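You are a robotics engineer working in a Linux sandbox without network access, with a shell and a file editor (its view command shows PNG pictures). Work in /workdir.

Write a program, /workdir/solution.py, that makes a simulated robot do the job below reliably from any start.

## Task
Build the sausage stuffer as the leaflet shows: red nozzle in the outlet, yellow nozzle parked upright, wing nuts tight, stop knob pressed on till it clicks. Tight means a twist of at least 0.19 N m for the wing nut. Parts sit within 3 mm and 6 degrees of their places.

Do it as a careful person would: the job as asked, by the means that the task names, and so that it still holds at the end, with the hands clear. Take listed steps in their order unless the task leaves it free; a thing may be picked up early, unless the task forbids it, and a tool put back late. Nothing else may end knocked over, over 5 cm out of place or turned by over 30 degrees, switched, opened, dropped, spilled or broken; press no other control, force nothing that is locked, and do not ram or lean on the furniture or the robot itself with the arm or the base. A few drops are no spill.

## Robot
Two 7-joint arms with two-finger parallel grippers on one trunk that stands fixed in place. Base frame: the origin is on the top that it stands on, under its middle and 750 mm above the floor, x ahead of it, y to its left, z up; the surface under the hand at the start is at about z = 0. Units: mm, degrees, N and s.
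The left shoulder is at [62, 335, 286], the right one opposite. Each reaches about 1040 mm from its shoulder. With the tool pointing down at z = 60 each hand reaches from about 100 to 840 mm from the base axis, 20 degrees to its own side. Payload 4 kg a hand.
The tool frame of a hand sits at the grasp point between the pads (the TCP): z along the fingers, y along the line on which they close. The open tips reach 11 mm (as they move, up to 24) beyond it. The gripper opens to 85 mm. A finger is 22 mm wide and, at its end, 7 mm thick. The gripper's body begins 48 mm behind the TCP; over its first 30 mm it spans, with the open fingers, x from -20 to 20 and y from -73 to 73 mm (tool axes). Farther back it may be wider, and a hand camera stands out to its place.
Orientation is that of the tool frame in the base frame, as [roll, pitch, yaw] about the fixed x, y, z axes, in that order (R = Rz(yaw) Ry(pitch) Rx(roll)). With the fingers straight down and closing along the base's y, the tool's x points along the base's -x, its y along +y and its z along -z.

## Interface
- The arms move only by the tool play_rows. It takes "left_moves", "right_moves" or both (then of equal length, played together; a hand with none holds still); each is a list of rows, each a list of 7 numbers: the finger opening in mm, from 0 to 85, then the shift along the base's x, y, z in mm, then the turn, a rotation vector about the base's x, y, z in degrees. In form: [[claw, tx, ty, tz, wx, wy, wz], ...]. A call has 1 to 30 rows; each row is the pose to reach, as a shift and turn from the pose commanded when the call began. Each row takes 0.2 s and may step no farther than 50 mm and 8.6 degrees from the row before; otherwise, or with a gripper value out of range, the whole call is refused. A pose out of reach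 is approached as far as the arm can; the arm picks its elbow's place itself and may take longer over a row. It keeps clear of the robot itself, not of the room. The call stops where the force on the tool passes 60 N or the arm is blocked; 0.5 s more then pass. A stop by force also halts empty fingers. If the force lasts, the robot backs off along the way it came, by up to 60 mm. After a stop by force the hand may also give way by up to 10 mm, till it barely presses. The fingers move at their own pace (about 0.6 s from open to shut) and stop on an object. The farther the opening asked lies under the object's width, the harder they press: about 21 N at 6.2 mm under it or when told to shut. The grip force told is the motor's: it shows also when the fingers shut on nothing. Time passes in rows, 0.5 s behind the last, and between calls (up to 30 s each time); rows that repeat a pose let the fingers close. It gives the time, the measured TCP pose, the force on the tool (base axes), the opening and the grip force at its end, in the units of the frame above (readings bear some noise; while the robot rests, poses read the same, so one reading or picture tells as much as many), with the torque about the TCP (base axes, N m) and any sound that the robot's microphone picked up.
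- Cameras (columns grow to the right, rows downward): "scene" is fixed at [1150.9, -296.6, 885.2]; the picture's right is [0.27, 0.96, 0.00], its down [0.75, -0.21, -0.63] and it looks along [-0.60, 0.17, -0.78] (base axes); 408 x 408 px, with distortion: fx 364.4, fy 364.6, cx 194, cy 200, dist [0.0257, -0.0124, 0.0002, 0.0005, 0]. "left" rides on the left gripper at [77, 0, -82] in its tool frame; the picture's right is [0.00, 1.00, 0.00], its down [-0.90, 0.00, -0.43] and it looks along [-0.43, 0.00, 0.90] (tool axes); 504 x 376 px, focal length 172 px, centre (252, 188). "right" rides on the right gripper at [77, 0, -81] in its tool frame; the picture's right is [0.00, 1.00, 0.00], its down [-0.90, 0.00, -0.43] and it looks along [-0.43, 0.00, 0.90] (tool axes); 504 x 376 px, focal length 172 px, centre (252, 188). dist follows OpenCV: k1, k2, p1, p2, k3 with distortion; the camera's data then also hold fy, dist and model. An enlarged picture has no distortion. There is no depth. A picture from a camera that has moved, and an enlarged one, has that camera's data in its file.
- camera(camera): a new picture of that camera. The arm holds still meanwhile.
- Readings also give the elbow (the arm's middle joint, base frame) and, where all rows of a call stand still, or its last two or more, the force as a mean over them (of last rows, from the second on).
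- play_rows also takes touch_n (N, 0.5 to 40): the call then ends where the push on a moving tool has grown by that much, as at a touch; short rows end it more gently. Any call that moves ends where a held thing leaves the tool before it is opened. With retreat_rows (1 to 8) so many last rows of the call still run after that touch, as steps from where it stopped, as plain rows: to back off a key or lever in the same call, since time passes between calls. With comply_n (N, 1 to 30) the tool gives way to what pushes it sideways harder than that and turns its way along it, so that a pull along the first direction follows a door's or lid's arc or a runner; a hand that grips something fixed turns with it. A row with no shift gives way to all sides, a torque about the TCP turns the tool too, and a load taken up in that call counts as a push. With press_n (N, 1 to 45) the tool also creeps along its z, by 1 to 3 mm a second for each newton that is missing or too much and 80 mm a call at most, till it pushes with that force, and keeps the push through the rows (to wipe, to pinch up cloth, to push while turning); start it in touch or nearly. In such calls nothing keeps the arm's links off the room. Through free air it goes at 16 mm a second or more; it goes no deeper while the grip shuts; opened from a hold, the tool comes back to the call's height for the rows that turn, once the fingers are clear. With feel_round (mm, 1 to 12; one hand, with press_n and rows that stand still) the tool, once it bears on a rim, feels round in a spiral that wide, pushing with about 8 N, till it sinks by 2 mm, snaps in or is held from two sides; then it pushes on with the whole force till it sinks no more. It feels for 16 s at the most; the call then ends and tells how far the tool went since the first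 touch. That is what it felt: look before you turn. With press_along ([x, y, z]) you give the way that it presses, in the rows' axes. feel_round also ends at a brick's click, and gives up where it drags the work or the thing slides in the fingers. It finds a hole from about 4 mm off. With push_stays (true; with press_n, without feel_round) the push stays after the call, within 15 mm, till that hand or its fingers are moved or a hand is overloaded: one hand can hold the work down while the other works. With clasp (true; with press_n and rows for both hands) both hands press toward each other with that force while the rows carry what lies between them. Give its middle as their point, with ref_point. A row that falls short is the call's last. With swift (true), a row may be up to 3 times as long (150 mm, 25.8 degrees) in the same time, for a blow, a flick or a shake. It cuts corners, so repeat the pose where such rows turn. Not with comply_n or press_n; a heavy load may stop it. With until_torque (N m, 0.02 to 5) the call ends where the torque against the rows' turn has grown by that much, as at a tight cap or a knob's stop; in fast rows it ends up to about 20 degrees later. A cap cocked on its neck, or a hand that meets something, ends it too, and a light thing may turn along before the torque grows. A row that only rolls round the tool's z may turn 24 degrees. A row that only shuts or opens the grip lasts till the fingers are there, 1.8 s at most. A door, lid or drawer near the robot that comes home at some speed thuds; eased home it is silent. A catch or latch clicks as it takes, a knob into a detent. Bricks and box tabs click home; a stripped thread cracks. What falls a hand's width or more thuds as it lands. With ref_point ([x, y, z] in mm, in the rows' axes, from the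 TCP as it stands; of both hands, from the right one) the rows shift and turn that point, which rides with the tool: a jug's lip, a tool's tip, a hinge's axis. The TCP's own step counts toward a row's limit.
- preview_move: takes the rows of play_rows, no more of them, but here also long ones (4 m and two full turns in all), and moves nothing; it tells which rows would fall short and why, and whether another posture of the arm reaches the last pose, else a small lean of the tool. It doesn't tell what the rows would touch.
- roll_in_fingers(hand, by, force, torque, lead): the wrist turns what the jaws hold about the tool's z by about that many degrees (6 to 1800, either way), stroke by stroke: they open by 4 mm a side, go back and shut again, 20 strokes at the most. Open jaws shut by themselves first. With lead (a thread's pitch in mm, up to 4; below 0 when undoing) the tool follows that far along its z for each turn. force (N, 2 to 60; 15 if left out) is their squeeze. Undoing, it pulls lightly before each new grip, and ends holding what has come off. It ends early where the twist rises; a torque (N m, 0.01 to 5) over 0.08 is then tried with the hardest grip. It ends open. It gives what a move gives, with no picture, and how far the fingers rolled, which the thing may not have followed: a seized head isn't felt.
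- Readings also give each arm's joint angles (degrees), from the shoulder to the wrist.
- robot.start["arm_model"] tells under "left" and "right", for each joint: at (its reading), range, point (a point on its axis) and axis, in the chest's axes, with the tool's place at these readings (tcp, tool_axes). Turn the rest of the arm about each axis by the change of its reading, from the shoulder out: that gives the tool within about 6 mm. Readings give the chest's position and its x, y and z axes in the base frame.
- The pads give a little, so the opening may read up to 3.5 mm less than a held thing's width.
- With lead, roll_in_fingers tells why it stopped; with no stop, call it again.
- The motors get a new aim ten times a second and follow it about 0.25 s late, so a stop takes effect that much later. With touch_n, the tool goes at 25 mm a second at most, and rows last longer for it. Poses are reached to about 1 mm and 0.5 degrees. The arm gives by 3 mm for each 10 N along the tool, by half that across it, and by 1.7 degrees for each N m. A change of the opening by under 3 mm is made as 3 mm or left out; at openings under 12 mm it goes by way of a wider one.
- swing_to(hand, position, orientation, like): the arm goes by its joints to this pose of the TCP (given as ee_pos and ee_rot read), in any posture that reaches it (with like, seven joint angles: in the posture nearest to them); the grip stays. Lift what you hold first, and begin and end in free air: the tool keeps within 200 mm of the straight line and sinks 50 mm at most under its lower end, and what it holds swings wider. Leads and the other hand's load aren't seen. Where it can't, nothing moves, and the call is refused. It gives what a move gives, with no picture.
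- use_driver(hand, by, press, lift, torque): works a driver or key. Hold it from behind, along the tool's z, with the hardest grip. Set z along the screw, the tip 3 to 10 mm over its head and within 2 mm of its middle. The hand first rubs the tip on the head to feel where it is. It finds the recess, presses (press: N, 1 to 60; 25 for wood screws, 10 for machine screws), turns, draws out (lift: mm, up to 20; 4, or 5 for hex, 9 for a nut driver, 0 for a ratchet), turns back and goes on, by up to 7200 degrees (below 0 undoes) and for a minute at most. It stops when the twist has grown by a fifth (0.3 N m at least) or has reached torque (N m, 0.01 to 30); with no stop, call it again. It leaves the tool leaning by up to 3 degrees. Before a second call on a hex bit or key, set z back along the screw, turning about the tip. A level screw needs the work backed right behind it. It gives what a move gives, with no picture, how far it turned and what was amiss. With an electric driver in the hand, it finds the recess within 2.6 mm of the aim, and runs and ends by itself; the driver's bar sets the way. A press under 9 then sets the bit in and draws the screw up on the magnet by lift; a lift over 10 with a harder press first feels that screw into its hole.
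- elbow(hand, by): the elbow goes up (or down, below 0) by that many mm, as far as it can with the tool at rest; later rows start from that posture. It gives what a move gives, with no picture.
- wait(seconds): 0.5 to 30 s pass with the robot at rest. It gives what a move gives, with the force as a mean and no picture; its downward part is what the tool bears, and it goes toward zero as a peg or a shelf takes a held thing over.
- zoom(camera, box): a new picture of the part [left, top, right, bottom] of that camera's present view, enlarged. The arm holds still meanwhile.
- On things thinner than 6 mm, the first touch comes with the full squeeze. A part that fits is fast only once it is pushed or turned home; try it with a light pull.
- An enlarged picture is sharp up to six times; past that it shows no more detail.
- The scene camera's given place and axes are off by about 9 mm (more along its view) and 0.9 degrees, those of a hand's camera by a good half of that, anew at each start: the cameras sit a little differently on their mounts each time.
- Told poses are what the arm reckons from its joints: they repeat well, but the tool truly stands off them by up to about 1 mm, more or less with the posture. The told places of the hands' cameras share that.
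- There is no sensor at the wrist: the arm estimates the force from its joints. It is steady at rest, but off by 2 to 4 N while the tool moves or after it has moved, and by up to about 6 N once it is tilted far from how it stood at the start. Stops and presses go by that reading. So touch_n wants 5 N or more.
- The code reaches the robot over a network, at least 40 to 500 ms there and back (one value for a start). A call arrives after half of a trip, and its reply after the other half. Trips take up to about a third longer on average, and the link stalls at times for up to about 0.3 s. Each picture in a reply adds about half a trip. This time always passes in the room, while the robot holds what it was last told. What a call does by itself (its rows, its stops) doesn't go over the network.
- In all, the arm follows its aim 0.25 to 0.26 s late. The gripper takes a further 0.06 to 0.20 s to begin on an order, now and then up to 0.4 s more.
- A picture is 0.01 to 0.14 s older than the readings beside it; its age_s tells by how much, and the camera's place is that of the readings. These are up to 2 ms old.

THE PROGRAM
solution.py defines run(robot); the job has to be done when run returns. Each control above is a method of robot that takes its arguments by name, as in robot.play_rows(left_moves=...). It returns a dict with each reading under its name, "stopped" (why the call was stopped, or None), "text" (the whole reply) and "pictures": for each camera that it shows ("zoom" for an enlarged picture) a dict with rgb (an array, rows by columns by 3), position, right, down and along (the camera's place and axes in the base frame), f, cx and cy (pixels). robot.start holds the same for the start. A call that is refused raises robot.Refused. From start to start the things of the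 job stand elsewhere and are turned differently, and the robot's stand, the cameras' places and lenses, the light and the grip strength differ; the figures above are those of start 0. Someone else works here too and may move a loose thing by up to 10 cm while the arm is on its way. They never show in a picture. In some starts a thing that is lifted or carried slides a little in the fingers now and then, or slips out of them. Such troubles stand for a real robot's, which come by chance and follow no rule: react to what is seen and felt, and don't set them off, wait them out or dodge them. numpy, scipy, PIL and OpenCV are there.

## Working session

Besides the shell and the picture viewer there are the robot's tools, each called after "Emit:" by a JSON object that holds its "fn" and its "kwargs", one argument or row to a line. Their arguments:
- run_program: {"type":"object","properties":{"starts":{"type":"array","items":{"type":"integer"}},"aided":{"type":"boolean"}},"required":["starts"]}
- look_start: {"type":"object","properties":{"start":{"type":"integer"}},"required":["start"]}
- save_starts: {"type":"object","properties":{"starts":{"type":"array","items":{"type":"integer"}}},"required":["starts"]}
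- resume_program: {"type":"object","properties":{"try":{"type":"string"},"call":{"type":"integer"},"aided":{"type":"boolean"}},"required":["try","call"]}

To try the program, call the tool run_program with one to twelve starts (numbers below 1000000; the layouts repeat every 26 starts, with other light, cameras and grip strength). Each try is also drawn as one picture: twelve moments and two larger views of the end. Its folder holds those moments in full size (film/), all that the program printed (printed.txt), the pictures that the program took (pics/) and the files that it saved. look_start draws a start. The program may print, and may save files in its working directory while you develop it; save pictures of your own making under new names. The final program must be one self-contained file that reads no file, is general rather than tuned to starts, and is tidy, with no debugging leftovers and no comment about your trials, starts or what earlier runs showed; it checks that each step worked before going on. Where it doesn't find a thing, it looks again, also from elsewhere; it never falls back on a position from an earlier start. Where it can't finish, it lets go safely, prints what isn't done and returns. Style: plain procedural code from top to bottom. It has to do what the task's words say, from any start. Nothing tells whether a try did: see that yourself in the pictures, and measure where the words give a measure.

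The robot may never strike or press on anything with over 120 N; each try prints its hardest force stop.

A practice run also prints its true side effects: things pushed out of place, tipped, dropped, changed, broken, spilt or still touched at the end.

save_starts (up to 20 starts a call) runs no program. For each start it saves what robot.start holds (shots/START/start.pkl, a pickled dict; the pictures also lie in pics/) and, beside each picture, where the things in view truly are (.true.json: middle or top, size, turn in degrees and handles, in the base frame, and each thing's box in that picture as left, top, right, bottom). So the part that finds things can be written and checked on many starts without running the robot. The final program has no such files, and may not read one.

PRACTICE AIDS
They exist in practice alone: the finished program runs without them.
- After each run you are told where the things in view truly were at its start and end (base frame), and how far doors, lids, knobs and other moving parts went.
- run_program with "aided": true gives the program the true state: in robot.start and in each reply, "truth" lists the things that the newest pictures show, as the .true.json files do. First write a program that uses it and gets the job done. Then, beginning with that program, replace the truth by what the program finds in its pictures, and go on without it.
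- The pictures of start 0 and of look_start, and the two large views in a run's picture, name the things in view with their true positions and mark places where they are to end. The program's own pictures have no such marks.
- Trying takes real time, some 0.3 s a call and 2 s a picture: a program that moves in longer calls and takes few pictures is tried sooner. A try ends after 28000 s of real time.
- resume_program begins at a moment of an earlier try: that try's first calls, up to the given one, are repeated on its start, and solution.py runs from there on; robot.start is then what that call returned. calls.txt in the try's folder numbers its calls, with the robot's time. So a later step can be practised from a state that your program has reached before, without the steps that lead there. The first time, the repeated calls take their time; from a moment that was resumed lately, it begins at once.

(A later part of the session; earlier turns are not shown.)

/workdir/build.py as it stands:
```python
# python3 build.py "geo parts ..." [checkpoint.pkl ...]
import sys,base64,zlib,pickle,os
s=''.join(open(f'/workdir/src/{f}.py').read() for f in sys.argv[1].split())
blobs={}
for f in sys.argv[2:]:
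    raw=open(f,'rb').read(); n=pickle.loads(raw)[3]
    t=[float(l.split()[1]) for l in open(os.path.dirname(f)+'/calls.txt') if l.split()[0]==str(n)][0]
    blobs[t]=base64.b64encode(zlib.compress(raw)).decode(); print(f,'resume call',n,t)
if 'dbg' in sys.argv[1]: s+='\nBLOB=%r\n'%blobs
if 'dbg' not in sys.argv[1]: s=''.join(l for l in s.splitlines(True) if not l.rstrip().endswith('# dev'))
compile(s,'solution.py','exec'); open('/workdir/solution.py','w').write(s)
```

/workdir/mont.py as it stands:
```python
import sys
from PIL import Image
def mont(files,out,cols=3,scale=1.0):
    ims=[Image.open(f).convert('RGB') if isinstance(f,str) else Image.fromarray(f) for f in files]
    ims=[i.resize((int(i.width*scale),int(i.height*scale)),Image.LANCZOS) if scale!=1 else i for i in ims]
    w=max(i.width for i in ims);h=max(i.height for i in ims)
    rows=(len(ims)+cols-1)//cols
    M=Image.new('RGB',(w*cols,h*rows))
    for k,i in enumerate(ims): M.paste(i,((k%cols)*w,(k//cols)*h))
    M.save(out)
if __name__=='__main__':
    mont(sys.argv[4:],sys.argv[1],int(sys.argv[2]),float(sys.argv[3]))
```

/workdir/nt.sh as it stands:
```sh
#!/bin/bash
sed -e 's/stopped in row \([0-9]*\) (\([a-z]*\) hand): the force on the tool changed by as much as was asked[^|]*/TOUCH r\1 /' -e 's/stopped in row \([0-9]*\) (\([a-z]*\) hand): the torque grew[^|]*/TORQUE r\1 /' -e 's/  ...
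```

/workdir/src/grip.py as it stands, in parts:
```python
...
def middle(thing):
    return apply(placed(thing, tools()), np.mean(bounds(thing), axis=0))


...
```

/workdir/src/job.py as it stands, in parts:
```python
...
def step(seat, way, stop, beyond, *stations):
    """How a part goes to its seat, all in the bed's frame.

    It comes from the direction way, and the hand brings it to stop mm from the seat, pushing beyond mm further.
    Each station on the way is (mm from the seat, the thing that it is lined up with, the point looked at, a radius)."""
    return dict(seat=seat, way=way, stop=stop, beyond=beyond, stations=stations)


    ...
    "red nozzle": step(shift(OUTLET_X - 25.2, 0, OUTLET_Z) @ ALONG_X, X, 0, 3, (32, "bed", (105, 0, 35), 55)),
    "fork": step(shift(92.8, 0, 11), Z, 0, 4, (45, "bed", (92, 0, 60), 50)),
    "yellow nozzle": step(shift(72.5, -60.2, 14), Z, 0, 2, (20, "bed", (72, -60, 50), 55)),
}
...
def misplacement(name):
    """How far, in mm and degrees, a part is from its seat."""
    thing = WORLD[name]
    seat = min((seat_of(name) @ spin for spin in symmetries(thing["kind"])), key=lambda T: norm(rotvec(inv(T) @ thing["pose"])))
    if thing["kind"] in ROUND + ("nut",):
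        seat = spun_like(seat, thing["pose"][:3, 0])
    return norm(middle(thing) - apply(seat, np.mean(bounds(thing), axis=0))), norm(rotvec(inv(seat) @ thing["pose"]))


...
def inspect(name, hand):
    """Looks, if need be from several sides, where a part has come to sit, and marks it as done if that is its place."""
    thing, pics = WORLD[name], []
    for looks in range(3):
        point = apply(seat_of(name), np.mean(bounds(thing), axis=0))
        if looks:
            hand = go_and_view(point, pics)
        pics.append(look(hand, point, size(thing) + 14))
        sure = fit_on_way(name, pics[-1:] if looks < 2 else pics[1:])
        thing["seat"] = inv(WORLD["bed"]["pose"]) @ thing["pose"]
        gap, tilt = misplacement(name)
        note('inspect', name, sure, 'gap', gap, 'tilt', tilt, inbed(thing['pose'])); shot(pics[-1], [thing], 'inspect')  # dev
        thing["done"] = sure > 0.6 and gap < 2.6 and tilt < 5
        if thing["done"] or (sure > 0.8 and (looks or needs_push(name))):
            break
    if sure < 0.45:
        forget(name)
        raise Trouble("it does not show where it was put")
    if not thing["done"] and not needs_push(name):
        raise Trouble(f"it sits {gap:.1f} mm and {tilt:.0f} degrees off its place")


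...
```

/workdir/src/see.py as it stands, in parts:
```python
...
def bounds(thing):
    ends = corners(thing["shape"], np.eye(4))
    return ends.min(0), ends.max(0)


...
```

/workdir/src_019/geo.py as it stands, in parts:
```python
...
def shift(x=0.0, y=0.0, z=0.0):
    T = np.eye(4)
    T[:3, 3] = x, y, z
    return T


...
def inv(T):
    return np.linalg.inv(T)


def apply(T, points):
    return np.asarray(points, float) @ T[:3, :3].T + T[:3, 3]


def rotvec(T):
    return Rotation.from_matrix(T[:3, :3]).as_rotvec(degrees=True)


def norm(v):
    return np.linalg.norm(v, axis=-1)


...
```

```bash
cd /workdir; ./nt.sh runs/021_start113/notes.txt | cut -c1-200 | tail -n +14
```

```text
[352 782s] inspect crank 0.92 gap 4.18 tilt 2.55 [ -58.94 -0.29 202.7 -129.49 0.94 124.17]
[354 785s] bed [ 0.35 -0.16 -0.19 0.01 0. -0.55] 0.74 1000.53
[357 793s] tamp crank F [ 6.6 -2.5 -2.1] short 1.80
[361 797s] inspect crank 0.79 gap 2.09 tilt 2.16 [ -54.21 0.22 203.09 -129.32 -0.79 124.71]
[361 797s] checkpoint red nozzle cpu 9
[361 797s] take red nozzle right cost 1.55 span 21.60 lean 0.80
[365 812s] confirm red nozzle [-0.31 1.38 0.72 0.42 0.3 0. ] 1.09 [ 270.58 -153.06 21.19 -127.5 -0.66 -126.43]
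[368 817s] confirm red nozzle [-0.12 -0.19 0.02 -0.02 0.4 -0. ] 1.13 [ 270.6 -152.87 21.07 -127.07 -0.64 -126.88]
[369 819s] width 21.40 off [ 0.3 -0.1 0.08 0.01 0.69 -0. ] F [-0.9 2. 0.5]
[372 826s] bed [-0.06 0.03 0.01 -0. -0. 0.02] -0.10 13.35
[374 832s] bed [0.19 0.17 0.36 0. 0.01 0.1 ] 0.95 1067.43
[376 840s] held red nozzle [-0.32 -0.27 -0.45] [0. 0.36 0.02] 1.09
[376 840s] miss [-16.2 14.87 0.22] 0.42
[378 842s] line red nozzle held [ 0.5 -0.09 -0.05] [ 0. -0.78 -0.11] 1.00 bed [ 0.35 -0.52 0.09] 0.67
[378 842s] miss [-0.5 1.28 0.81] 0.80
[380 844s] line red nozzle held [ 0.06 -0.17 -0.4 ] [-0. -0.05 0.03] 1.00 bed [ 0.12 -0.4 0.01] 0.53
[380 844s] miss [-0.04 0.56 -0.07] 0.07
[381 849s] slide red nozzle short 0.03 F [-4.4 2.6 0. ] w 21.40
[384 852s] inspect red nozzle 1.07 gap 2.59 tilt 2.26 [ 60.24 -0.37 34.64 -129.57 -0.93 -124.69]
[384 852s] checkpoint fork cpu 16
[384 852s] take fork right cost 2.27 span 26 lean 13.40
[386 856s] confirm fork [ 3.42 -0.61 0.88 -0.11 0.99 0.31] 1.43 [ 112.29 -169.42 -0.29 0.01 -0.63 0.5 ]
[389 861s] confirm fork [-0.17 0.08 -0.25 -0.07 0.23 0.07] 1.32 [ 112.12 -169.34 -0.54 -0.06 -0.4 0.57]
[390 862s] width 26.10 off [ 0.37 -0.06 0.03 -0.06 -0.03 -0.36] F [-0.9 -0.2 0.4]
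[393 868s] bed [ 0.17 -0.85 -0.04 -0. 0. 0.43] 0.87 1732.38
[394 868s] held fork [0.21 0.05 0.18] [-0.16 0.46 -0.08] 1.25
[394 868s] miss [ 0.4 -0.76 21.71] 0.53
[396 870s] line fork held [-0.24 0.03 0.08] [-0.3 -0.09 0.19] 1.11 bed [-0.21 0.05 -0.04] 0.70
[396 870s] miss [ 0.76 -0.68 0.06] 0.59
[398 872s] line fork held [0.06 0.21 0.42] [-0.19 0.13 0.01] 1.08 bed [ 0.01 0.21 -0.19] 0.74
[398 872s] miss [ 0.3 -0.21 0.03] 0.10
[399 878s] play_rows TOUCH r25 
[400 880s] play_rows TOUCH r4 
[400 880s] slide fork short 1.73 F [-3.3 -2.1 -1.2] w 26.10
[403 883s] inspect fork 1.12 gap 2.63 tilt 0.24 [93.3 -0.23 13.6 -0.04 -0.23 0.03]
[405 889s] bed [ 0.2 0.09 -0.45 0. 0. -0.28] 0.93 1990.32
[408 896s] play_rows TOUCH r11 
[409 898s] play_rows TOUCH r5 
[409 898s] tamp fork F [-0.9 -0.9 0.1] short 2.44
[413 902s] inspect fork 1.20 gap 2.76 tilt 0.44 [92.94 -0.4 13.73 -0.04 -0.07 0.44]
[415 904s] bed [-0.11 0.24 -0.33 0. 0. -0.06] 0.90 1995.01
[418 912s] play_rows TOUCH r11 
[419 914s] play_rows TOUCH r6 
[419 914s] tamp fork F [-2.2 -1.6 0.7] short 2.77
[423 918s] inspect fork 1.17 gap 0.47 tilt 0.79 [92.49 -0.27 11.45 -0.31 0.7 0.23]
[423 918s] checkpoint yellow nozzle cpu 22
[423 918s] take yellow nozzle right cost 0.95 span 13 lean 0.25
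[425 923s] confirm yellow nozzle [-0.77 -0.78 -0.31 0.09 0.19 0. ] 1.12 [213.6 69.45 0.18 0.11 0.01 100.15]
[428 928s] confirm yellow nozzle [ 0.06 0.03 0.25 0.01 -0.07 -0. ] 1.08 [213.57 69.51 0.43 0.18 -0.04 100.15]
[429 930s] width 12.90 off [ 0.1 -0.48 -0.27 -0. -0.24 0.15] F [-1.8 -0.4 -0.5]
[432 936s] bed [0.07 0.02 0.46 0. 0. 0.08] 0.96 1719.49
[433 936s] held yellow nozzle [-0.39 -0.2 -0.25] [ 0.02 -0.44 -0. ] 1.02
[433 936s] miss [ 0.31 -0.54 21.84] 0.48
[435 940s] line yellow nozzle held [ 0.35 0.22 -0.67] [-0.31 0.53 -0. ] 0.99 bed [0. 0.04 0.34] 0.73
[435 940s] miss [ 0.44 0.37 -0.03] 0.69
[437 941s] line yellow nozzle held [ 0.12 0.26 -0.52] [-0.14 0.14 0. ] 1.02 bed [0.1 0.04 0.34] 0.72
[437 941s] miss [-0.48 -0.34 0.24] 0.15
[439 943s] line yellow nozzle held [-0.06 -0.35 -0.33] [ 0.08 0.12 -0. ] 1.02 bed [-0.22 0.03 0.23] 0.72
[439 943s] miss [0.59 0.68 0.25] 0.27
[441 945s] line yellow nozzle held [ 0.47 -0.08 -0.01] [ 0.02 -0.12 0. ] 1.01 bed [0.14 0.31 0.14] 0.74
[441 945s] miss [-0.44 -0.25 0.22] 0.35
[442 949s] slide yellow nozzle short 1.02 F [-1.4 0.6 6.1] w 12.90
[445 952s] inspect yellow nozzle 1.10 gap 1.74 tilt 0.60 [ 72.13 -59.5 15.69 0.75 -0.13 134.81]
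[446 958s] end cpu 28
```

View /workdir/runs/021_start113/film.png

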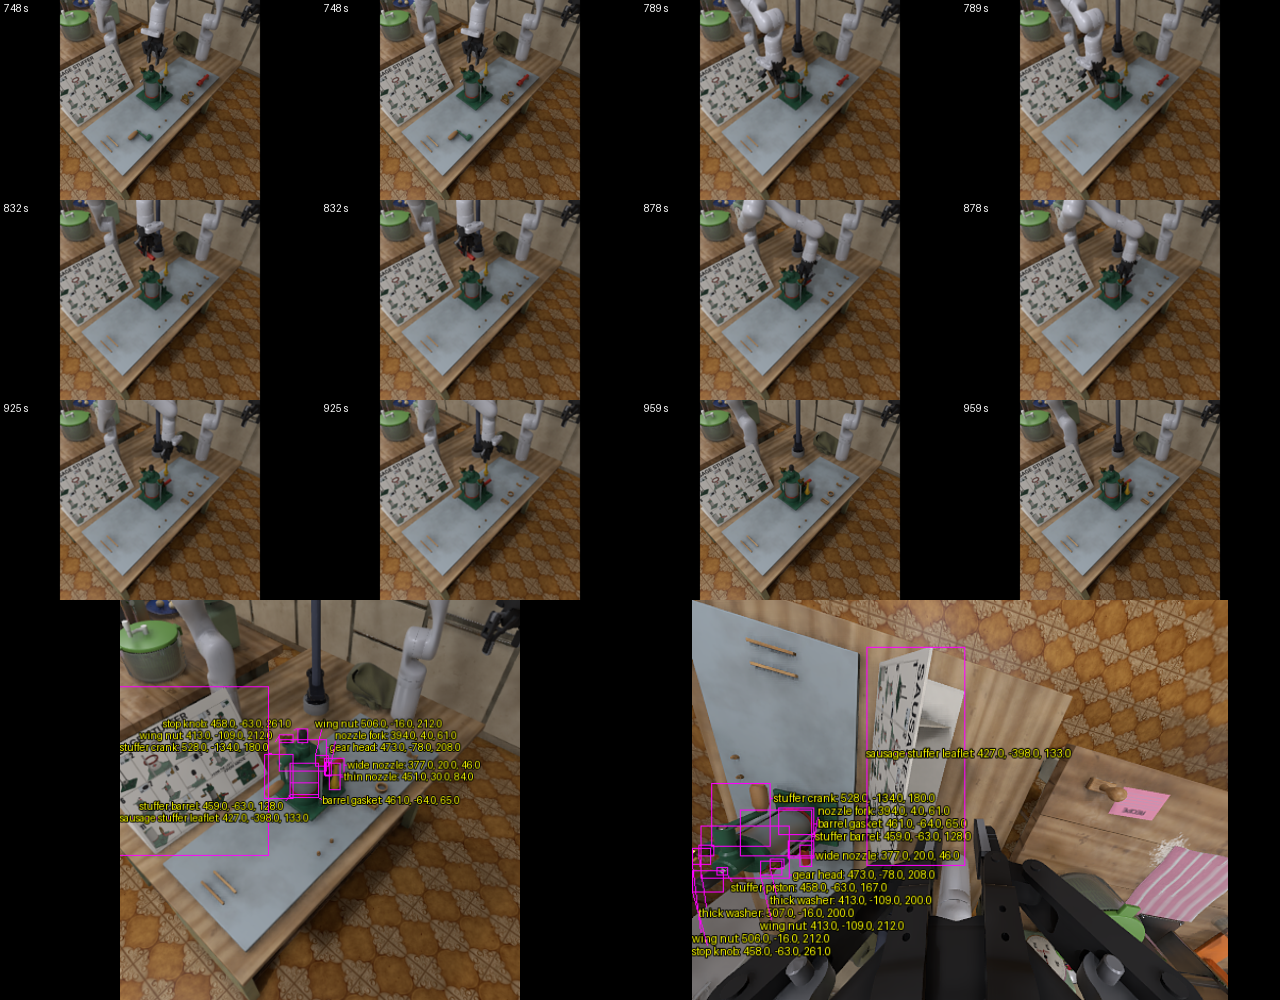

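```bash
cd /workdir/runs/021_start113 && ls film; python3 ../../mont.py /tmp/m.png 3 1 o_0384*.jpg o_0398*.jpg o_0403*.jpg o_0413*.jpg o_0423*.jpg o_0445*.jpg
```

```text
00_748s.png
01_748s.png
02_789s.png
03_789s.png
04_832s.png
05_832s.png
06_878s.png
07_878s.png
08_925s.png
09_925s.png
10_959s.png
11_959s.png
```

View /tmp/m.png

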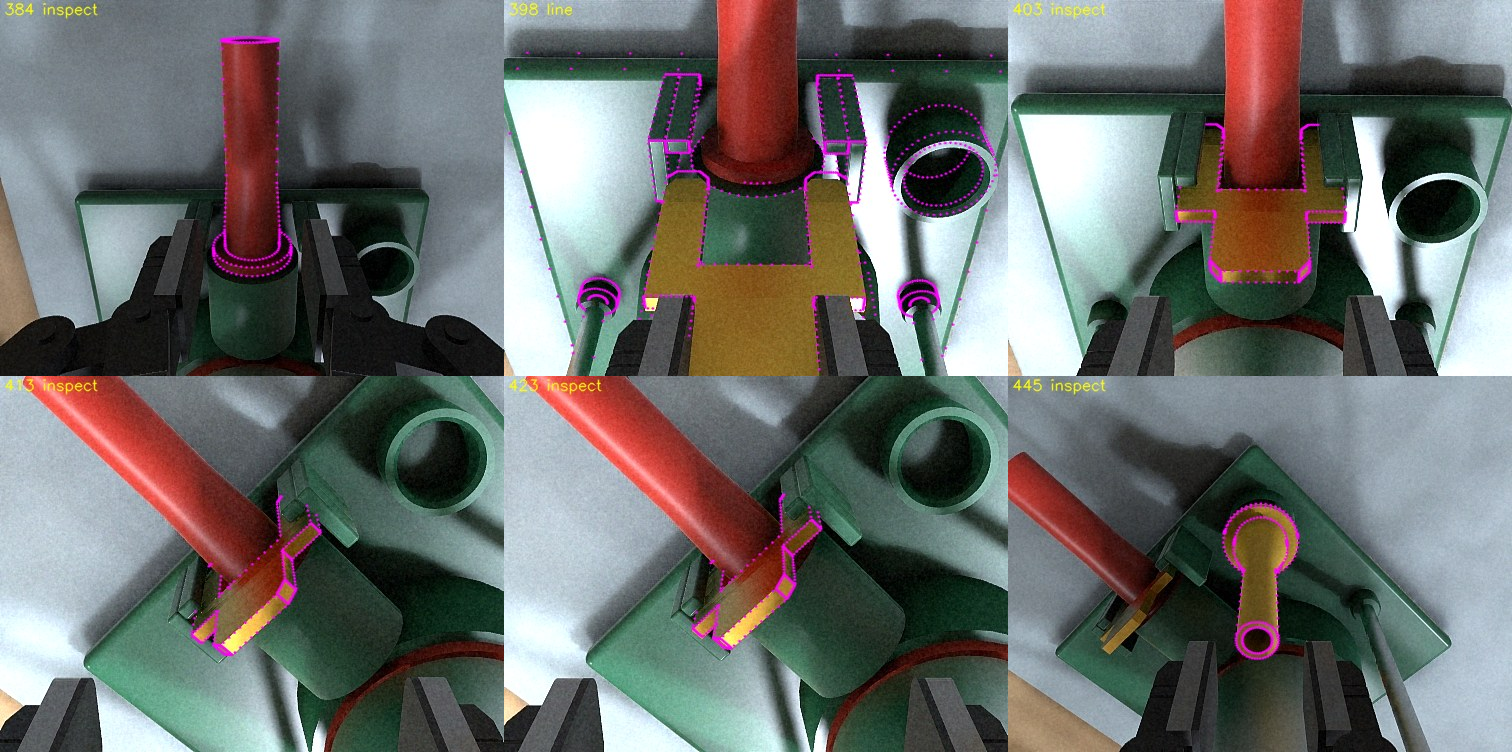

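```bash
cd /workdir && python3 - <<'E'
p='src/job.py'; s=open(p).read()
s=s.replace('step(shift(92.8, 0, 11), Z, 0, 4, (45,','step(shift(92.8, 0, 14), Z, 0, 2, (42,').replace('step(shift(72.5, -60.2, 14), Z','step(shift(72.5, -60.2, 14.3), Z')
s=s.replace('''    return norm(middle(thing) - apply(seat, np.mean(bounds(thing), axis=0))), norm(rotvec(inv(seat) @ thing["pose"]))
''','''    off, points = inv(seat) @ thing["pose"], [np.zeros(3), np.mean(bounds(thing), axis=0)]
    return norm(apply(off, points) - points).min(), norm(rotvec(off))
''').replace("gap < 2.6 and tilt < 5","gap < 2.9 and tilt < 5")
open(p,'w').write(s)
E
python3 build.py "geo parts see find arm grip scene job dbg"
```

```text
(no output)
```

Emit:
{"fn": "run_program", "kwargs": {
  "starts": [130,131,133,134,135,136,137,138,139,140,141,142]
}}

```text
start 130: the program did not end by itself; ended at 110 s after 46 calls; force stops 0; side effects: none; picture: runs/022_start130/film.png
truly, at the start (base frame, mm): barrel gasket middle [755.0, -365.0, 23.0], turned 135.0 degrees; stuffer barrel middle [608.0, -308.0, 72.0], turned 51.0 degrees; stuffer piston middle [827.0, -258.0, 104.0], turned -54.0 degrees; gear head middle [201.0, 127.0, 38.0], turned -64.0 degrees; thick washer middle [668.0, -102.0, 22.0], turned 135.0 degrees; thick washer middle [629.0, -63.0, 22.0], turned 135.0 degrees; stuffer crank middle [732.0, -208.0, 25.0], turned 135.0 degrees; wide nozzle middle [338.0, 207.0, 34.0], turned 169.0 degrees; thin nozzle middle [383.0, 125.0, 70.0], turned 131.0 degrees; nozzle fork middle [503.0, 63.0, 47.0], turned 135.0 degrees; wing nut middle [524.0, 41.0, 23.0], turned 111.0 degrees; wing nut middle [560.0, 105.0, 11.0], turned 77.0 degrees; stop knob middle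 [530.0, -28.0, 26.0], turned -12.0 degrees; sausage stuffer leaflet middle [431.0, -487.0, 133.0], turned 133.0 degrees; stuffer bed middle [445.0, -119.0, 113.0], turned 135.0 degrees; stuffer board middle [484.0, -95.0, 16.0], turned 135.0 degrees
truly, at the end (base frame, mm): barrel gasket middle [755.0, -365.0, 23.0], turned 135.0 degrees; stuffer barrel middle [608.0, -308.0, 72.0], turned 51.0 degrees; stuffer piston middle [827.0, -258.0, 104.0], turned -54.0 degrees; gear head middle [201.0, 127.0, 38.0], turned -64.0 degrees; thick washer middle [668.0, -102.0, 22.0], turned 135.0 degrees; thick washer middle [629.0, -63.0, 22.0], turned 135.0 degrees; stuffer crank middle [732.0, -208.0, 25.0], turned 135.0 degrees; wide nozzle middle [338.0, 207.0, 34.0], turned 169.0 degrees; thin nozzle middle [383.0, 125.0, 70.0], turned 131.0 degrees; nozzle fork middle [503.0, 63.0, 47.0], turned 135.0 degrees; wing nut middle [524.0, 41.0, 23.0], turned 111.0 degrees; wing nut middle [560.0, 105.0, 11.0], turned 77.0 degrees; stop knob middle [530.0, -28.0, 26.0], turned -12.0 degrees; sausage stuffer leaflet middle [431.0, -487.0, 133.0], turned 133.0 degrees; stuffer board middle [484.0, -95.0, 16.0], turned 135.0 degrees; stuffer bed middle [445.0, -119.0, 113.0], turned 135.0 degrees

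start 131: the simulator could not run this start; take another

start 133: the simulator could not run this start; take another

start 134: the program ran to its end; ended at 1001 s after 443 calls; force stops 0; side effects: none; picture: runs/022_start134/film.png
truly, at the start (base frame, mm): barrel gasket middle [755.0, -295.0, 23.0], turned 135.0 degrees; stuffer barrel middle [619.0, -224.0, 72.0], turned -48.0 degrees; stuffer piston middle [661.0, -371.0, 104.0], turned 135.0 degrees; gear head middle [126.0, 110.0, 38.0], turned 180.0 degrees; thick washer middle [668.0, -32.0, 22.0], turned 135.0 degrees; thick washer middle [629.0, 7.0, 22.0], turned 135.0 degrees; stuffer crank middle [732.0, -137.0, 25.0], turned 135.0 degrees; wide nozzle middle [338.0, 278.0, 34.0], turned 168.0 degrees; thin nozzle middle [230.0, 257.0, 70.0], turned 32.0 degrees; nozzle fork middle [503.0, 133.0, 47.0], turned 135.0 degrees; wing nut middle [514.0, -180.0, 23.0], turned 30.0 degrees; wing nut middle [328.0, 143.0, 23.0], turned -86.0 degrees; stop knob middle [337.0, 38.0, 26.0], turned 108.0 degrees; sausage stuffer leaflet middle [444.0, -422.0, 133.0], turned 130.0 degrees; stuffer bed middle [445.0, -49.0, 113.0], turned 135.0 degrees; stuffer board middle [484.0, -25.0, 16.0], turned 135.0 degrees
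truly, at the end (base frame, mm): barrel gasket middle [459.0, -62.0, 65.0], turned 87.0 degrees; stuffer barrel middle [459.0, -63.0, 128.0], turned -23.0 degrees; stuffer piston middle [459.0, -63.0, 167.0], turned 168.0 degrees; gear head middle [473.0, -77.0, 208.0], turned 135.0 degrees; thick washer middle [506.0, -16.0, 200.0], turned 158.0 degrees; thick washer middle [413.0, -109.0, 200.0], turned -158.0 degrees; stuffer crank middle [529.0, -133.0, 180.0], turned 134.0 degrees; wide nozzle middle [377.0, 20.0, 46.0], turned -5.0 degrees; thin nozzle middle [451.0, 30.0, 84.0], turned 54.0 degrees; nozzle fork middle [394.0, 2.0, 61.0], turned 135.0 degrees; wing nut middle [413.0, -110.0, 212.0], turned -148.0 degrees; wing nut middle [506.0, -17.0, 212.0], turned -52.0 degrees; stop knob middle [459.0, -63.0, 261.0], turned -14.0 degrees; sausage stuffer leaflet middle [444.0, -422.0, 133.0], turned 130.0 degrees
end 1001

start 135: the program ran to its end; ended at 1040 s after 465 calls; force stops 0; side effects: none; picture: runs/022_start135/film.png
truly, at the start (base frame, mm): barrel gasket middle [755.0, -365.0, 23.0], turned 135.0 degrees; stuffer barrel middle [734.0, -498.0, 68.0], turned -60.0 degrees; stuffer piston middle [832.0, -290.0, 104.0], turned -135.0 degrees; gear head middle [155.0, 71.0, 38.0], turned 120.0 degrees; thick washer middle [668.0, -102.0, 22.0], turned 135.0 degrees; thick washer middle [629.0, -63.0, 22.0], turned 135.0 degrees; stuffer crank middle [732.0, -208.0, 25.0], turned 135.0 degrees; wide nozzle middle [338.0, 207.0, 34.0], turned 169.0 degrees; thin nozzle middle [624.0, -157.0, 70.0], turned -71.0 degrees; nozzle fork middle [503.0, 63.0, 47.0], turned 135.0 degrees; wing nut middle [331.0,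 103.0, 23.0], turned 163.0 degrees; wing nut middle [245.0, -57.0, 23.0], turned 170.0 degrees; stop knob middle [474.0, -257.0, 26.0], turned -107.0 degrees; sausage stuffer leaflet middle [461.0, -468.0, 133.0], turned 135.0 degrees; stuffer bed middle [445.0, -119.0, 113.0], turned 135.0 degrees; stuffer board middle [484.0, -95.0, 16.0], turned 135.0 degrees
truly, at the end (base frame, mm): barrel gasket middle [459.0, -133.0, 65.0], turned 114.0 degrees; stuffer barrel middle [460.0, -134.0, 128.0], turned -14.0 degrees; stuffer piston middle [459.0, -134.0, 167.0], turned -91.0 degrees; gear head middle [474.0, -148.0, 208.0], turned 135.0 degrees; thick washer middle [413.0, -180.0, 200.0], turned 79.0 degrees; thick washer middle [506.0, -87.0, 200.0], turned 131.0 degrees; stuffer crank middle [529.0, -203.0, 180.0], turned 135.0 degrees; wide nozzle middle [376.0, -51.0, 46.0], turned -16.0 degrees; thin nozzle middle [451.0, -41.0, 84.0], turned 5.0 degrees; nozzle fork middle [394.0, -68.0, 61.0], turned 135.0 degrees; wing nut middle [506.0, -87.0, 212.0], turned 124.0 degrees; wing nut middle [413.0, -181.0, 212.0], turned -55.0 degrees; stop knob middle [459.0, -134.0, 261.0], turned -20.0 degrees; sausage stuffer leaflet middle [461.0, -468.0, 133.0], turned 135.0 degrees
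end 1040

start 136: the simulator could not run this start; take another

start 137: the program ran to its end; ended at 1176 s after 507 calls; force stops 0; side effects: none; picture: runs/022_start137/film.png
truly, at the start (base frame, mm): barrel gasket middle [790.0, -330.0, 23.0], turned 135.0 degrees; stuffer barrel middle [678.0, -283.0, 72.0], turned 65.0 degrees; stuffer piston middle [697.0, -406.0, 104.0], turned 135.0 degrees; gear head middle [214.0, 93.0, 38.0], turned 74.0 degrees; thick washer middle [704.0, -67.0, 22.0], turned 135.0 degrees; thick washer middle [665.0, -28.0, 22.0], turned 135.0 degrees; stuffer crank middle [767.0, -172.0, 25.0], turned 135.0 degrees; wide nozzle middle [373.0, 242.0, 34.0], turned 169.0 degrees; thin nozzle middle [425.0, 117.0, 70.0], turned -4.0 degrees; nozzle fork middle [539.0, 98.0, 47.0], turned 135.0 degrees; wing nut middle [533.0, -211.0, 23.0], turned -4.0 degrees; wing nut middle [320.0, -49.0, 23.0], turned -101.0 degrees; stop knob middle [572.0, 18.0, 26.0], turned 7.0 degrees; sausage stuffer leaflet middle [451.0, -441.0, 133.0], turned 134.0 degrees; stuffer bed middle [480.0, -84.0, 113.0], turned 135.0 degrees; stuffer board middle [520.0, -60.0, 16.0], turned 135.0 degrees
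truly, at the end (base frame, mm): barrel gasket middle [494.0, -98.0, 65.0], turned -140.0 degrees; stuffer barrel middle [495.0, -98.0, 128.0], turned 80.0 degrees; stuffer piston middle [494.0, -98.0, 167.0], turned 166.0 degrees; gear head middle [509.0, -113.0, 208.0], turned 135.0 degrees; thick washer middle [447.0, -144.0, 200.0], turned -158.0 degrees; thick washer middle [541.0, -51.0, 200.0], turned 0.0 degrees; stuffer crank middle [564.0, -168.0, 180.0], turned 135.0 degrees; wide nozzle middle [412.0, -16.0, 46.0], turned -39.0 degrees; thin nozzle middle [486.0, -6.0, 84.0], turned 32.0 degrees; nozzle fork middle [430.0, -33.0, 61.0], turned 136.0 degrees; wing nut middle [542.0, -52.0, 212.0], turned 124.0 degrees; wing nut middle [448.0, -145.0, 212.0], turned -52.0 degrees; stop knob middle [494.0, -98.0, 261.0], turned -1.0 degrees; sausage stuffer leaflet middle [451.0, -441.0, 133.0], turned 134.0 degrees
112 barrel: it is not where it was seen
325 washer 2: the fingers shut to 0 mm on it, not to 23
348 washer 2: the fingers shut to 0 mm on it, not to 23
end 1176

start 138: the simulator could not run this start; take another

start 139: the program ran to its end; ended at 978 s after 426 calls; force stops 0; side effects: none; picture: runs/022_start139/film.png
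truly, at the start (base frame, mm): barrel gasket middle [755.0, -295.0, 23.0], turned 135.0 degrees; stuffer barrel middle [547.0, -167.0, 72.0], turned 117.0 degrees; stuffer piston middle [668.0, -227.0, 104.0], turned 145.0 degrees; gear head middle [204.0, 160.0, 38.0], turned -46.0 degrees; thick washer middle [668.0, -32.0, 22.0], turned 135.0 degrees; thick washer middle [629.0, 7.0, 22.0], turned 135.0 degrees; stuffer crank middle [732.0, -137.0, 25.0], turned 135.0 degrees; wide nozzle middle [338.0, 278.0, 34.0], turned 169.0 degrees; thin nozzle middle [260.0, 40.0, 70.0], turned 66.0 degrees; nozzle fork middle [503.0, 133.0, 47.0], turned 135.0 degrees; wing nut middle [363.0, 45.0, 23.0], turned 126.0 degrees; wing nut middle [394.0, 208.0, 23.0], turned 123.0 degrees; stop knob middle [805.0, -237.0, 26.0], turned 176.0 degrees; sausage stuffer leaflet middle [427.0, -398.0, 133.0], turned 134.0 degrees; stuffer bed middle [445.0, -49.0, 113.0], turned 135.0 degrees; stuffer board middle [484.0, -25.0, 16.0], turned 135.0 degrees
truly, at the end (base frame, mm): barrel gasket middle [460.0, -64.0, 65.0], turned -134.0 degrees; stuffer barrel middle [460.0, -63.0, 128.0], turned 118.0 degrees; stuffer piston middle [459.0, -63.0, 167.0], turned 167.0 degrees; gear head middle [473.0, -78.0, 208.0], turned 135.0 degrees; thick washer middle [506.0, -17.0, 200.0], turned 152.0 degrees; thick washer middle [412.0, -110.0, 200.0], turned -153.0 degrees; stuffer crank middle [528.0, -134.0, 180.0], turned 135.0 degrees; wide nozzle middle [377.0, 20.0, 46.0], turned -38.0 degrees; thin nozzle middle [451.0, 30.0, 84.0], turned 89.0 degrees; nozzle fork middle [394.0, 3.0, 61.0], turned 135.0 degrees; wing nut middle [413.0, -110.0, 212.0], turned -173.0 degrees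; wing nut middle [506.0, -16.0, 212.0], turned 179.0 degrees; stop knob middle [459.0, -63.0, 261.0], turned 177.0 degrees; sausage stuffer leaflet middle [427.0, -397.0, 133.0], turned 134.0 degrees
end 978

start 140: the simulator could not run this start; take another

start 141: the simulator could not run this start; take another

start 142: the simulator could not run this start; take another
```

```bash
cd /workdir; ls runs | grep 022; ls runs/022_start130 runs/022_start131 2>&1 | head -40; cat runs/022_start130/printed.txt; tail -5 runs/022_start130/notes.txt; tail -3 runs/022_start130/calls.txt; free -m; nproc
```

```text
022_start130
022_start131
022_start133
022_start134
022_start135
022_start136
022_start137
022_start138
022_start139
022_start140
022_start141
022_start142
runs/022_start130:
calls.txt
cp_gasket.pkl
film
film.png
notes.txt
o_0041_0.jpg
o_0041_1.jpg
o_0041_2.jpg
o_0041_3.jpg
o_0041_4.jpg
o_0041_5.jpg
o_0041_6.jpg
o_0041_7.jpg
o_0041_8.jpg
o_0041_9.jpg
o_0043_0.jpg
pics
printed.txt
solution.py

runs/022_start131:
notes.txt
pics
printed.txt
solution.py
[41 66s] found nut 1 1.07 [  77.83 -169.71   -0.24    0.03    0.2   -24.06]
[41 66s] found nut 2 0.92 [  97.74 -240.5   -12.15   -0.1    -0.08  -56.69]
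[41 66s] checkpoint gasket cpu 37
[41 66s] take gasket right cost 4.18 span 7 lean 0.45
[43 101s] confirm gasket [ 0.54  0.52 -0.17 -0.16  0.49 -0.  ] 1.18 [-371.39  -43.62    7.33    0.25    0.25   -8.04]
44 105.5 s play_rows
45 108.5 s play_rows
46 109.5 s zoom
               total        used        free      shared  buff/cache   available
Mem:            3984         369        3472          13         367        3614
Swap:              0           0           0
2
```

```bash
cd /workdir && ./nt.sh runs/022_start137/notes.txt | grep -v "  *miss\|found" | sed -n 50,175p | cut -c1-190
```

```text
[124 238s] slide head short 0.03 F [ 1.4 1.1 -4.7] w 42.00
[126 240s] line head held [ 0.08 -0.25 -0.06] [-0.03 -0.09 0. ] 1.05 bed [-0.02 -0.19 0.02] 1.08
[128 242s] line head held [ 0.06 -0.08 0.42] [ 0. -0.03 -0. ] 1.05 bed [ 0.05 -0. 0. ] 1.07
[130 245s] line head held [-0.31 0.11 -0.12] [0.02 0.09 0.02] 1.02 bed [ 0.14 -0.14 0.02] 1.07
[132 248s] line head held [-0.02 0.01 0. ] [-0.01 -0.01 -0. ] 1.02 bed [-0.01 -0.03 0.03] 1.07
[134 251s] line head held [ 0. -0. 0.] [-0. 0. -0.] 1.02 bed [-0.01 -0. 0.03] 1.07
[135 257s] slide head short 0.08 F [ 0.5 -1.6 2.6] w 42.00
[138 261s] inspect head 0.89 gap 0.33 tilt 0.37 [ -0.4 -0.06 169.2 -0.06 0.25 0.27]
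[138 261s] checkpoint washer 1 cpu 187
[138 261s] take washer 1 right cost 3.65 span 23 lean 0.01
[142 274s] confirm washer 1 [ 0.28 -0.26 -0.08 -0.01 0.2 -0. ] 1.03 [-123.99 -170.32 7.53 -0.06 0.19 25.11]
[145 280s] confirm washer 1 [ 0.03 -0.09 -0.09 -0. 0.08 -0. ] 0.93 [-123.93 -170.38 7.43 -0.08 0.27 25.11]
[146 283s] width 22.00 off [ 0.08 -0.22 0.02 0.01 -0.11 -0.06] F [ 2.4 -0.5 0.3]
[149 292s] bed [ 0.47 0.12 -0.17 0. 0. 0.07] 0.98 641.62
[150 292s] held washer [-0.13 0.12 0.3 ] [-0.02 -0.21 -0. ] 0.91
[152 295s] line washer 1 held [-0.14 -0.22 0.29] [-0.1 -0.12 -0. ] 0.88 bed [-0.17 0.48 -0.02] 0.97
[154 298s] line washer 1 held [-0.1 0.11 0.29] [-0.02 -0.21 -0. ] 0.92 bed [ 0.11 -0.09 -0. ] 0.93
[156 300s] line washer 1 held [-0.26 0.02 0.13] [-0.01 -0.11 -0. ] 0.91 bed [ 0.01 0.01 -0. ] 0.92
[158 302s] line washer 1 held [-0.26 0.11 -0.01] [ 0.02 -0.32 0. ] 0.92 bed [-0.09 -0.02 0.01] 0.41
[159 306s] slide washer 1 short 0.22 F [ 0.9 -1.2 0.4] w 22.00
[162 309s] inspect washer 1 0.99 gap 0.48 tilt 0.57 [ -0.1 65.9 184.74 0.58 -0.25 89.67]
[162 309s] checkpoint washer 2 cpu 192
[162 309s] take washer 2 right cost 6.35 span 23 lean 0.07
[164 317s] confirm washer 2 [ 1.32 -0.35 6.77 0.04 0.12 0. ] 1.03 [ -69.82 -169.92 7.6 -0.13 0.14 83.53]
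[167 323s] confirm washer 2 [-0.12 -0.03 -0.09 -0.01 0.04 -0. ] 0.93 [ -69.81 -170.04 7.51 -0.17 0.17 83.53]
[168 325s] width 0.00 off [ 0.13 0.05 0.04 0. 0.02 -0.06] F [1. 0. 9.1]
[168 325s] PRINT washer 2: the fingers shut to 0 mm on it, not to 23
[171 331s] take washer 2 right cost 2.96 span 23 lean 0.22
[173 333s] confirm washer 2 [-10.1 -5.61 -1.05 -1.37 -12.01 0.14] 0.76 [ -65.37 -180.71 6.5 7.48 -10.63 83.38]
[173 333s] take washer 2 right cost 3.65 span 23 lean 4.66
[175 338s] confirm washer 2 [ 1.24 0.31 -4.41 -0.87 0.18 -0. ] 0.76 [ -65.52 -178.62 2.41 6. -11.92 91.56]
[178 344s] confirm washer 2 [-3.04 -0.85 8.64 0.6 -0.27 -0. ] 0.59 [ -65.09 -183.28 10.32 6.68 -11.65 91.62]
[180 348s] width 0.00 off [ 0.45 0.43 -0.55 -0.28 0.02 0.01] F [0.9 0.7 1. ]
[180 348s] PRINT washer 2: the fingers shut to 0 mm on it, not to 23
[183 353s] take washer 2 right cost 3.41 span 23 lean 4.57
[185 356s] confirm washer 2 [ -5.62 -10.19 -7.74 4.09 -0.48 -0.02] 0.83 [ -54.4 -187.13 2.17 10.34 -8.7 90.92]
[185 356s] take washer 2 left cost 8.79 span 23 lean 12.13
[188 369s] confirm washer 2 [-0.24 -1.74 -2.28 3.36 11.46 0.34] 1.02 [ -52.73 -186.27 -0.01 0.35 0. 111. ]
[188 369s] take washer 2 left cost 7.10 span 23 lean 0.31
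[190 378s] confirm washer 2 [ 0.54 -0.23 0.01 0.08 -0.41 -0. ] 1.01 [ -52.55 -186.83 -0.01 -0.04 -0.12 -48.25]
[193 384s] confirm washer 2 [-0.01 -0.05 0.12 -0.02 -0.04 0. ] 0.86 [ -52.59 -186.85 0.11 -0.08 -0.15 -48.25]
[195 387s] width 22.90 off [-0.4 -0.01 -0.16 0.22 0.15 -0.08] F [ 1.7 -0.2 -1. ]
[198 396s] bed [ 0.74 0.21 0.8 -0. -0. 0.13] 0.88 1702.24
[199 396s] held washer [-0.89 -0.35 -1.24] [ 3.98 -0.7 0.03] 0.79
[201 400s] line washer 2 held [-0.09 0.04 0.04] [0.4 0.1 0.01] 0.74 bed [ 0. 0.14 -0.13] 0.91
[203 403s] line washer 2 held [-0.39 0.24 -0.2 ] [0.35 0.02 0. ] 0.78 bed [ 0.02 -0.07 -0.1 ] 0.88
[204 406s] slide washer 2 short -0.12 F [ 0.7 0.5 -0.4] w 22.90
[207 410s] inspect washer 2 0.94 gap 0.51 tilt 0.28 [ 0.14 -66.33 184.84 0.24 -0.18 74.89]
[207 410s] checkpoint nut 1 cpu 208
[207 410s] take nut 1 left cost 3.07 span 18 lean 0.37
[209 417s] confirm nut 1 [-0.12 -0.72 0.68 -0.02 0.49 -0.18] 1.25 [159.25 87.91 -0.19 -0.1 0.17 124.28]
[212 423s] confirm nut 1 [-0.11 0.12 -0.06 0.11 -0.06 -0.11] 1.24 [159.21 87.76 -0.25 0.02 0.26 124.17]
[214 427s] width 18.00 off [-0.3 -0.39 0.88 -0.03 0.01 0.08] F [ 1.2 -0.3 0.5]
[217 434s] bed [-0.06 -0.08 0.38 -0. -0. -0.2 ] 0.93 569.05
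[218 434s] held nut [-0.51 -0.33 -0.5 ] [-0.34 -0.13 0.06] 1.16
[220 437s] line nut 1 held [-0.02 0.18 -0.39] [ 0.15 -0.17 0.05] 1.14 bed [-0. 0. 0.] 1.18
[222 439s] line nut 1 held [-0.06 0.12 -0.17] [0.01 0.05 0.04] 1.14 bed [-0. -0. 0.] 0.11
[224 441s] line nut 1 held [0.18 0.01 0.05] [-0.07 -0.02 0. ] 1.13 bed [-0. 0. 0.] 0.02
[226 443s] line nut 1 held [-0.09 -0.1 -0.22] [-0.14 0.03 -0.01] 1.13 bed [-0. 0. 0.] 0.82
[228 445s] line nut 1 held [0.43 0.21 0.3 ] [ 0.1 0.04 -0. ] 1.14 bed [-0. 0. 0.] 0.63
[229 448s] slide nut 1 short -0.64 F [ 1.2 -0.6 2.5] w 18.00
[232 459s] nut nut 1 [ 0.2 65.99 196.15 -0.18 -0.54 -6.93] 1.21
[234 468s] rolled F [1.1 0.6 4.1] moved [-0.2 0.1 -0.9] T [-0.03, 0.25, 0.06]
[236 474s] nut nut 1 [ 0.27 66.18 195.69 0.01 0.12 173.48] 1.25
[236 474s] stroke nut 1 turned 180.00 advance 179.59 False depth 5.99
[238 481s] rolled F [-0.1 -2.2 0.1] moved [-1.5 -1.1 -0.8] T [-0.15, 0.12, 0.29]
[240 485s] nut nut 1 [ 0.05 66.18 194.74 -0.03 0. -6.34] 1.24
[240 485s] stroke nut 1 turned 180.30 advance 179.81 False depth 5.04
[242 493s] rolled F [-0.1 -0.2 -4.3] moved [-0.4 0.2 -0.5] T [-0.12, 0.04, 0.22]
[244 499s] nut nut 1 [ 0.08 66.12 194.37 0.06 0.07 174.26] 1.24
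[244 499s] stroke nut 1 turned 179.90 advance 179.41 False depth 4.67
[246 505s] rolled F [ 2.2 1.2 -0.4] moved [ 1.1 0.9 -0.9] T [0.05, -0.07, 0.07]
[248 510s] nut nut 1 [ 0.08 66.13 193.58 -0.05 0.02 -5.4 ] 1.25
[248 510s] stroke nut 1 turned 179.90 advance 179.66 False depth 3.88
[250 517s] rolled F [ 3.3 0.1 -0.1] moved [ 1.4 1.1 -0.8] T [0.03, 0.0, 0.08]
[252 521s] nut nut 1 [ -0.03 66.27 193.11 0.01 0.09 174.82] 1.24
[252 521s] stroke nut 1 turned 180.10 advance 179.78 False depth 3.41
[254 529s] rolled F [ 1. -0.2 0.1] moved [-0.3 0.4 -1.1] T [-0.02, 0.23, 0.24]
[256 534s] nut nut 1 [ 0.4 66.25 192.27 -0.05 0.01 -4.87] 1.24
[256 534s] stroke nut 1 turned 180.00 advance 179.69 False depth 2.57
[258 541s] rolled F [0.6 3. 0.4] moved [ 0.4 0.2 -0.8] T [0.0, -0.04, 0.24]
[260 546s] nut nut 1 [ 0.23 66.3 191.75 0.02 0.06 175.22] 1.25
[260 546s] stroke nut 1 turned 180.10 advance 179.91 False depth 2.05
[262 554s] rolled F [ 1. -1. 0.1] moved [ 0.3 0.4 -0.9] T [0.02, 0.1, 0.06]
[264 560s] nut nut 1 [ 0.18 66.25 190.95 -0.04 0.01 -4.55] 1.26
[264 560s] stroke nut 1 turned 179.80 advance 179.77 False depth 1.25
[266 568s] rolled F [ 2.6 1.7 -0.6] moved [ 0.6 1. -0.5] T [0.19, -0.02, 0.03]
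[268 573s] nut nut 1 [ 0.05 66.41 190.61 0.03 0.08 175.69] 1.25
[268 573s] stroke nut 1 turned 179.90 advance 179.76 False depth 0.91
[270 581s] rolled F [ 2. 3. -0.2] moved [ 0.6 0.9 -0.7] T [-0.16, 0.23, 0.06]
[272 587s] nut nut 1 [ 0.2 66.28 189.53 -0.01 0.04 -4.09] 1.26
[272 587s] stroke nut 1 turned 179.90 advance 179.78 False depth -0.17
[272 587s] checkpoint nut 2 cpu 216
[272 587s] take nut 2 right cost 3.81 span 18 lean 14.95
[275 603s] confirm nut 2 [-0.55 -0.69 0.41 -0.1 -0.24 -0.33] 1.24 [-107.54 52.48 -0.52 0. 0.21 -139.28]
[278 609s] confirm nut 2 [-0.2 -0.45 -0.29 -0.08 -0.08 0.01] 1.21 [-107.68 52.95 -0.81 -0.14 0.26 -139.27]
[280 613s] width 18.00 off [ 0.67 0.62 0.34 -0.01 0.03 0.2 ] F [ 0.7 -0.9 0.9]
[287 632s] set down nut 2 [342.26 84.77 -0.95 -0.05 -0.08 15.09] [341.84 85.05 3.08 0. -0.01 15.14]
[289 636s] take nut 2 right cost 2.79 span 18 lean 0.08
[291 640s] confirm nut 2 [-0.29 -0.28 0.58 0.06 -0.08 -0.02] 1.27 [ 342.47 85.12 -0.37 0.01 -0.18 -164.93]
[294 646s] confirm nut 2 [-0.28 0.06 -0.16 0.11 0. -0.11] 1.27 [ 342.76 85.13 -0.52 0.04 -0.34 -165.03]
[296 650s] width 18.00 off [ 0.17 -0.58 -0.3 0.08 0.14 -0.03] F [ 1. -1.3 -1.2]
[299 659s] bed [-1.25 -0. -1.11 0. 0. 0.07] 1.00 1786.56
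[300 659s] held nut [-0.52 0.1 0.11] [ 0.02 -0.05 -0.08] 1.26
[302 663s] line nut 2 held [-0.22 0.24 0.18] [-0.01 -0.14 0.04] 1.23 bed [0.07 0.04 0.02] 1.18
[303 666s] slide nut 2 short 0.09 F [-1.5 -1.5 1.8] w 18.00
[306 676s] nut nut 2 [ 0.71 -65.94 196.42 0.09 0.14 75.88] 1.31
[308 686s] rolled F [ 0.2 -0.7 3.9] moved [ 0. -0.2 -0.5] T [0.17, -0.03, -0.06]
[310 691s] nut nut 2 [ 0.67 -65.88 195.92 -0.02 -0.04 -104.04] 1.30
[310 691s] stroke nut 2 turned 180.10 advance 179.93 False depth 6.22
[312 700s] rolled F [ 1.1 -2.7 3. ] moved [ 0.4 -1.3 -0.8] T [0.13, 0.22, -0.01]
[314 706s] nut nut 2 [ 0.6 -65.99 195.31 -0.02 0.02 75.95] 1.30
[314 706s] stroke nut 2 turned 180.20 advance 180.01 False depth 5.61
[316 712s] rolled F [ 2.4 -4.9 0.8] moved [-0.1 -0.7 -0.6] T [0.05, -0.04, -0.09]
[318 717s] nut nut 2 [ 0.7 -65.95 194.53 -0.04 -0.02 -105.18] 1.30
[318 717s] stroke nut 2 turned 180.40 advance 181.12 False depth 4.83
[320 724s] rolled F [ 2.5 -1.9 0.8] moved [-0.2 0. -0.5] T [0.07, 0.04, -0.14]
[322 729s] nut nut 2 [ 0.77 -65.83 194.04 -0.01 0.03 74.96] 1.30
[322 729s] stroke nut 2 turned 180.20 advance 179.87 False depth 4.34
[324 735s] rolled F [ 3.3 -5.7 -0.4] moved [ 0.3 -0.7 -0.8] T [0.25, -0.07, -0.04]
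[326 740s] nut nut 2 [ 0.73 -65.92 193.42 -0.02 -0.01 -106.08] 1.29
[326 740s] stroke nut 2 turned 180.80 advance 181.04 False depth 3.72
[328 747s] rolled F [-0.1 -4.7 -0.1] moved [-0.1 -0.1 -0.5] T [0.03, -0.13, -0.03]
[330 752s] nut nut 2 [ 0.81 -65.85 192.63 -0.02 0.03 73.17] 1.29
[330 752s] stroke nut 2 turned 180.20 advance 180.75 False depth 2.93
[332 758s] rolled F [-0.7 -2.8 0.5] moved [-0.5 0.7 -0.6] T [0.26, -0.18, 0.06]
```

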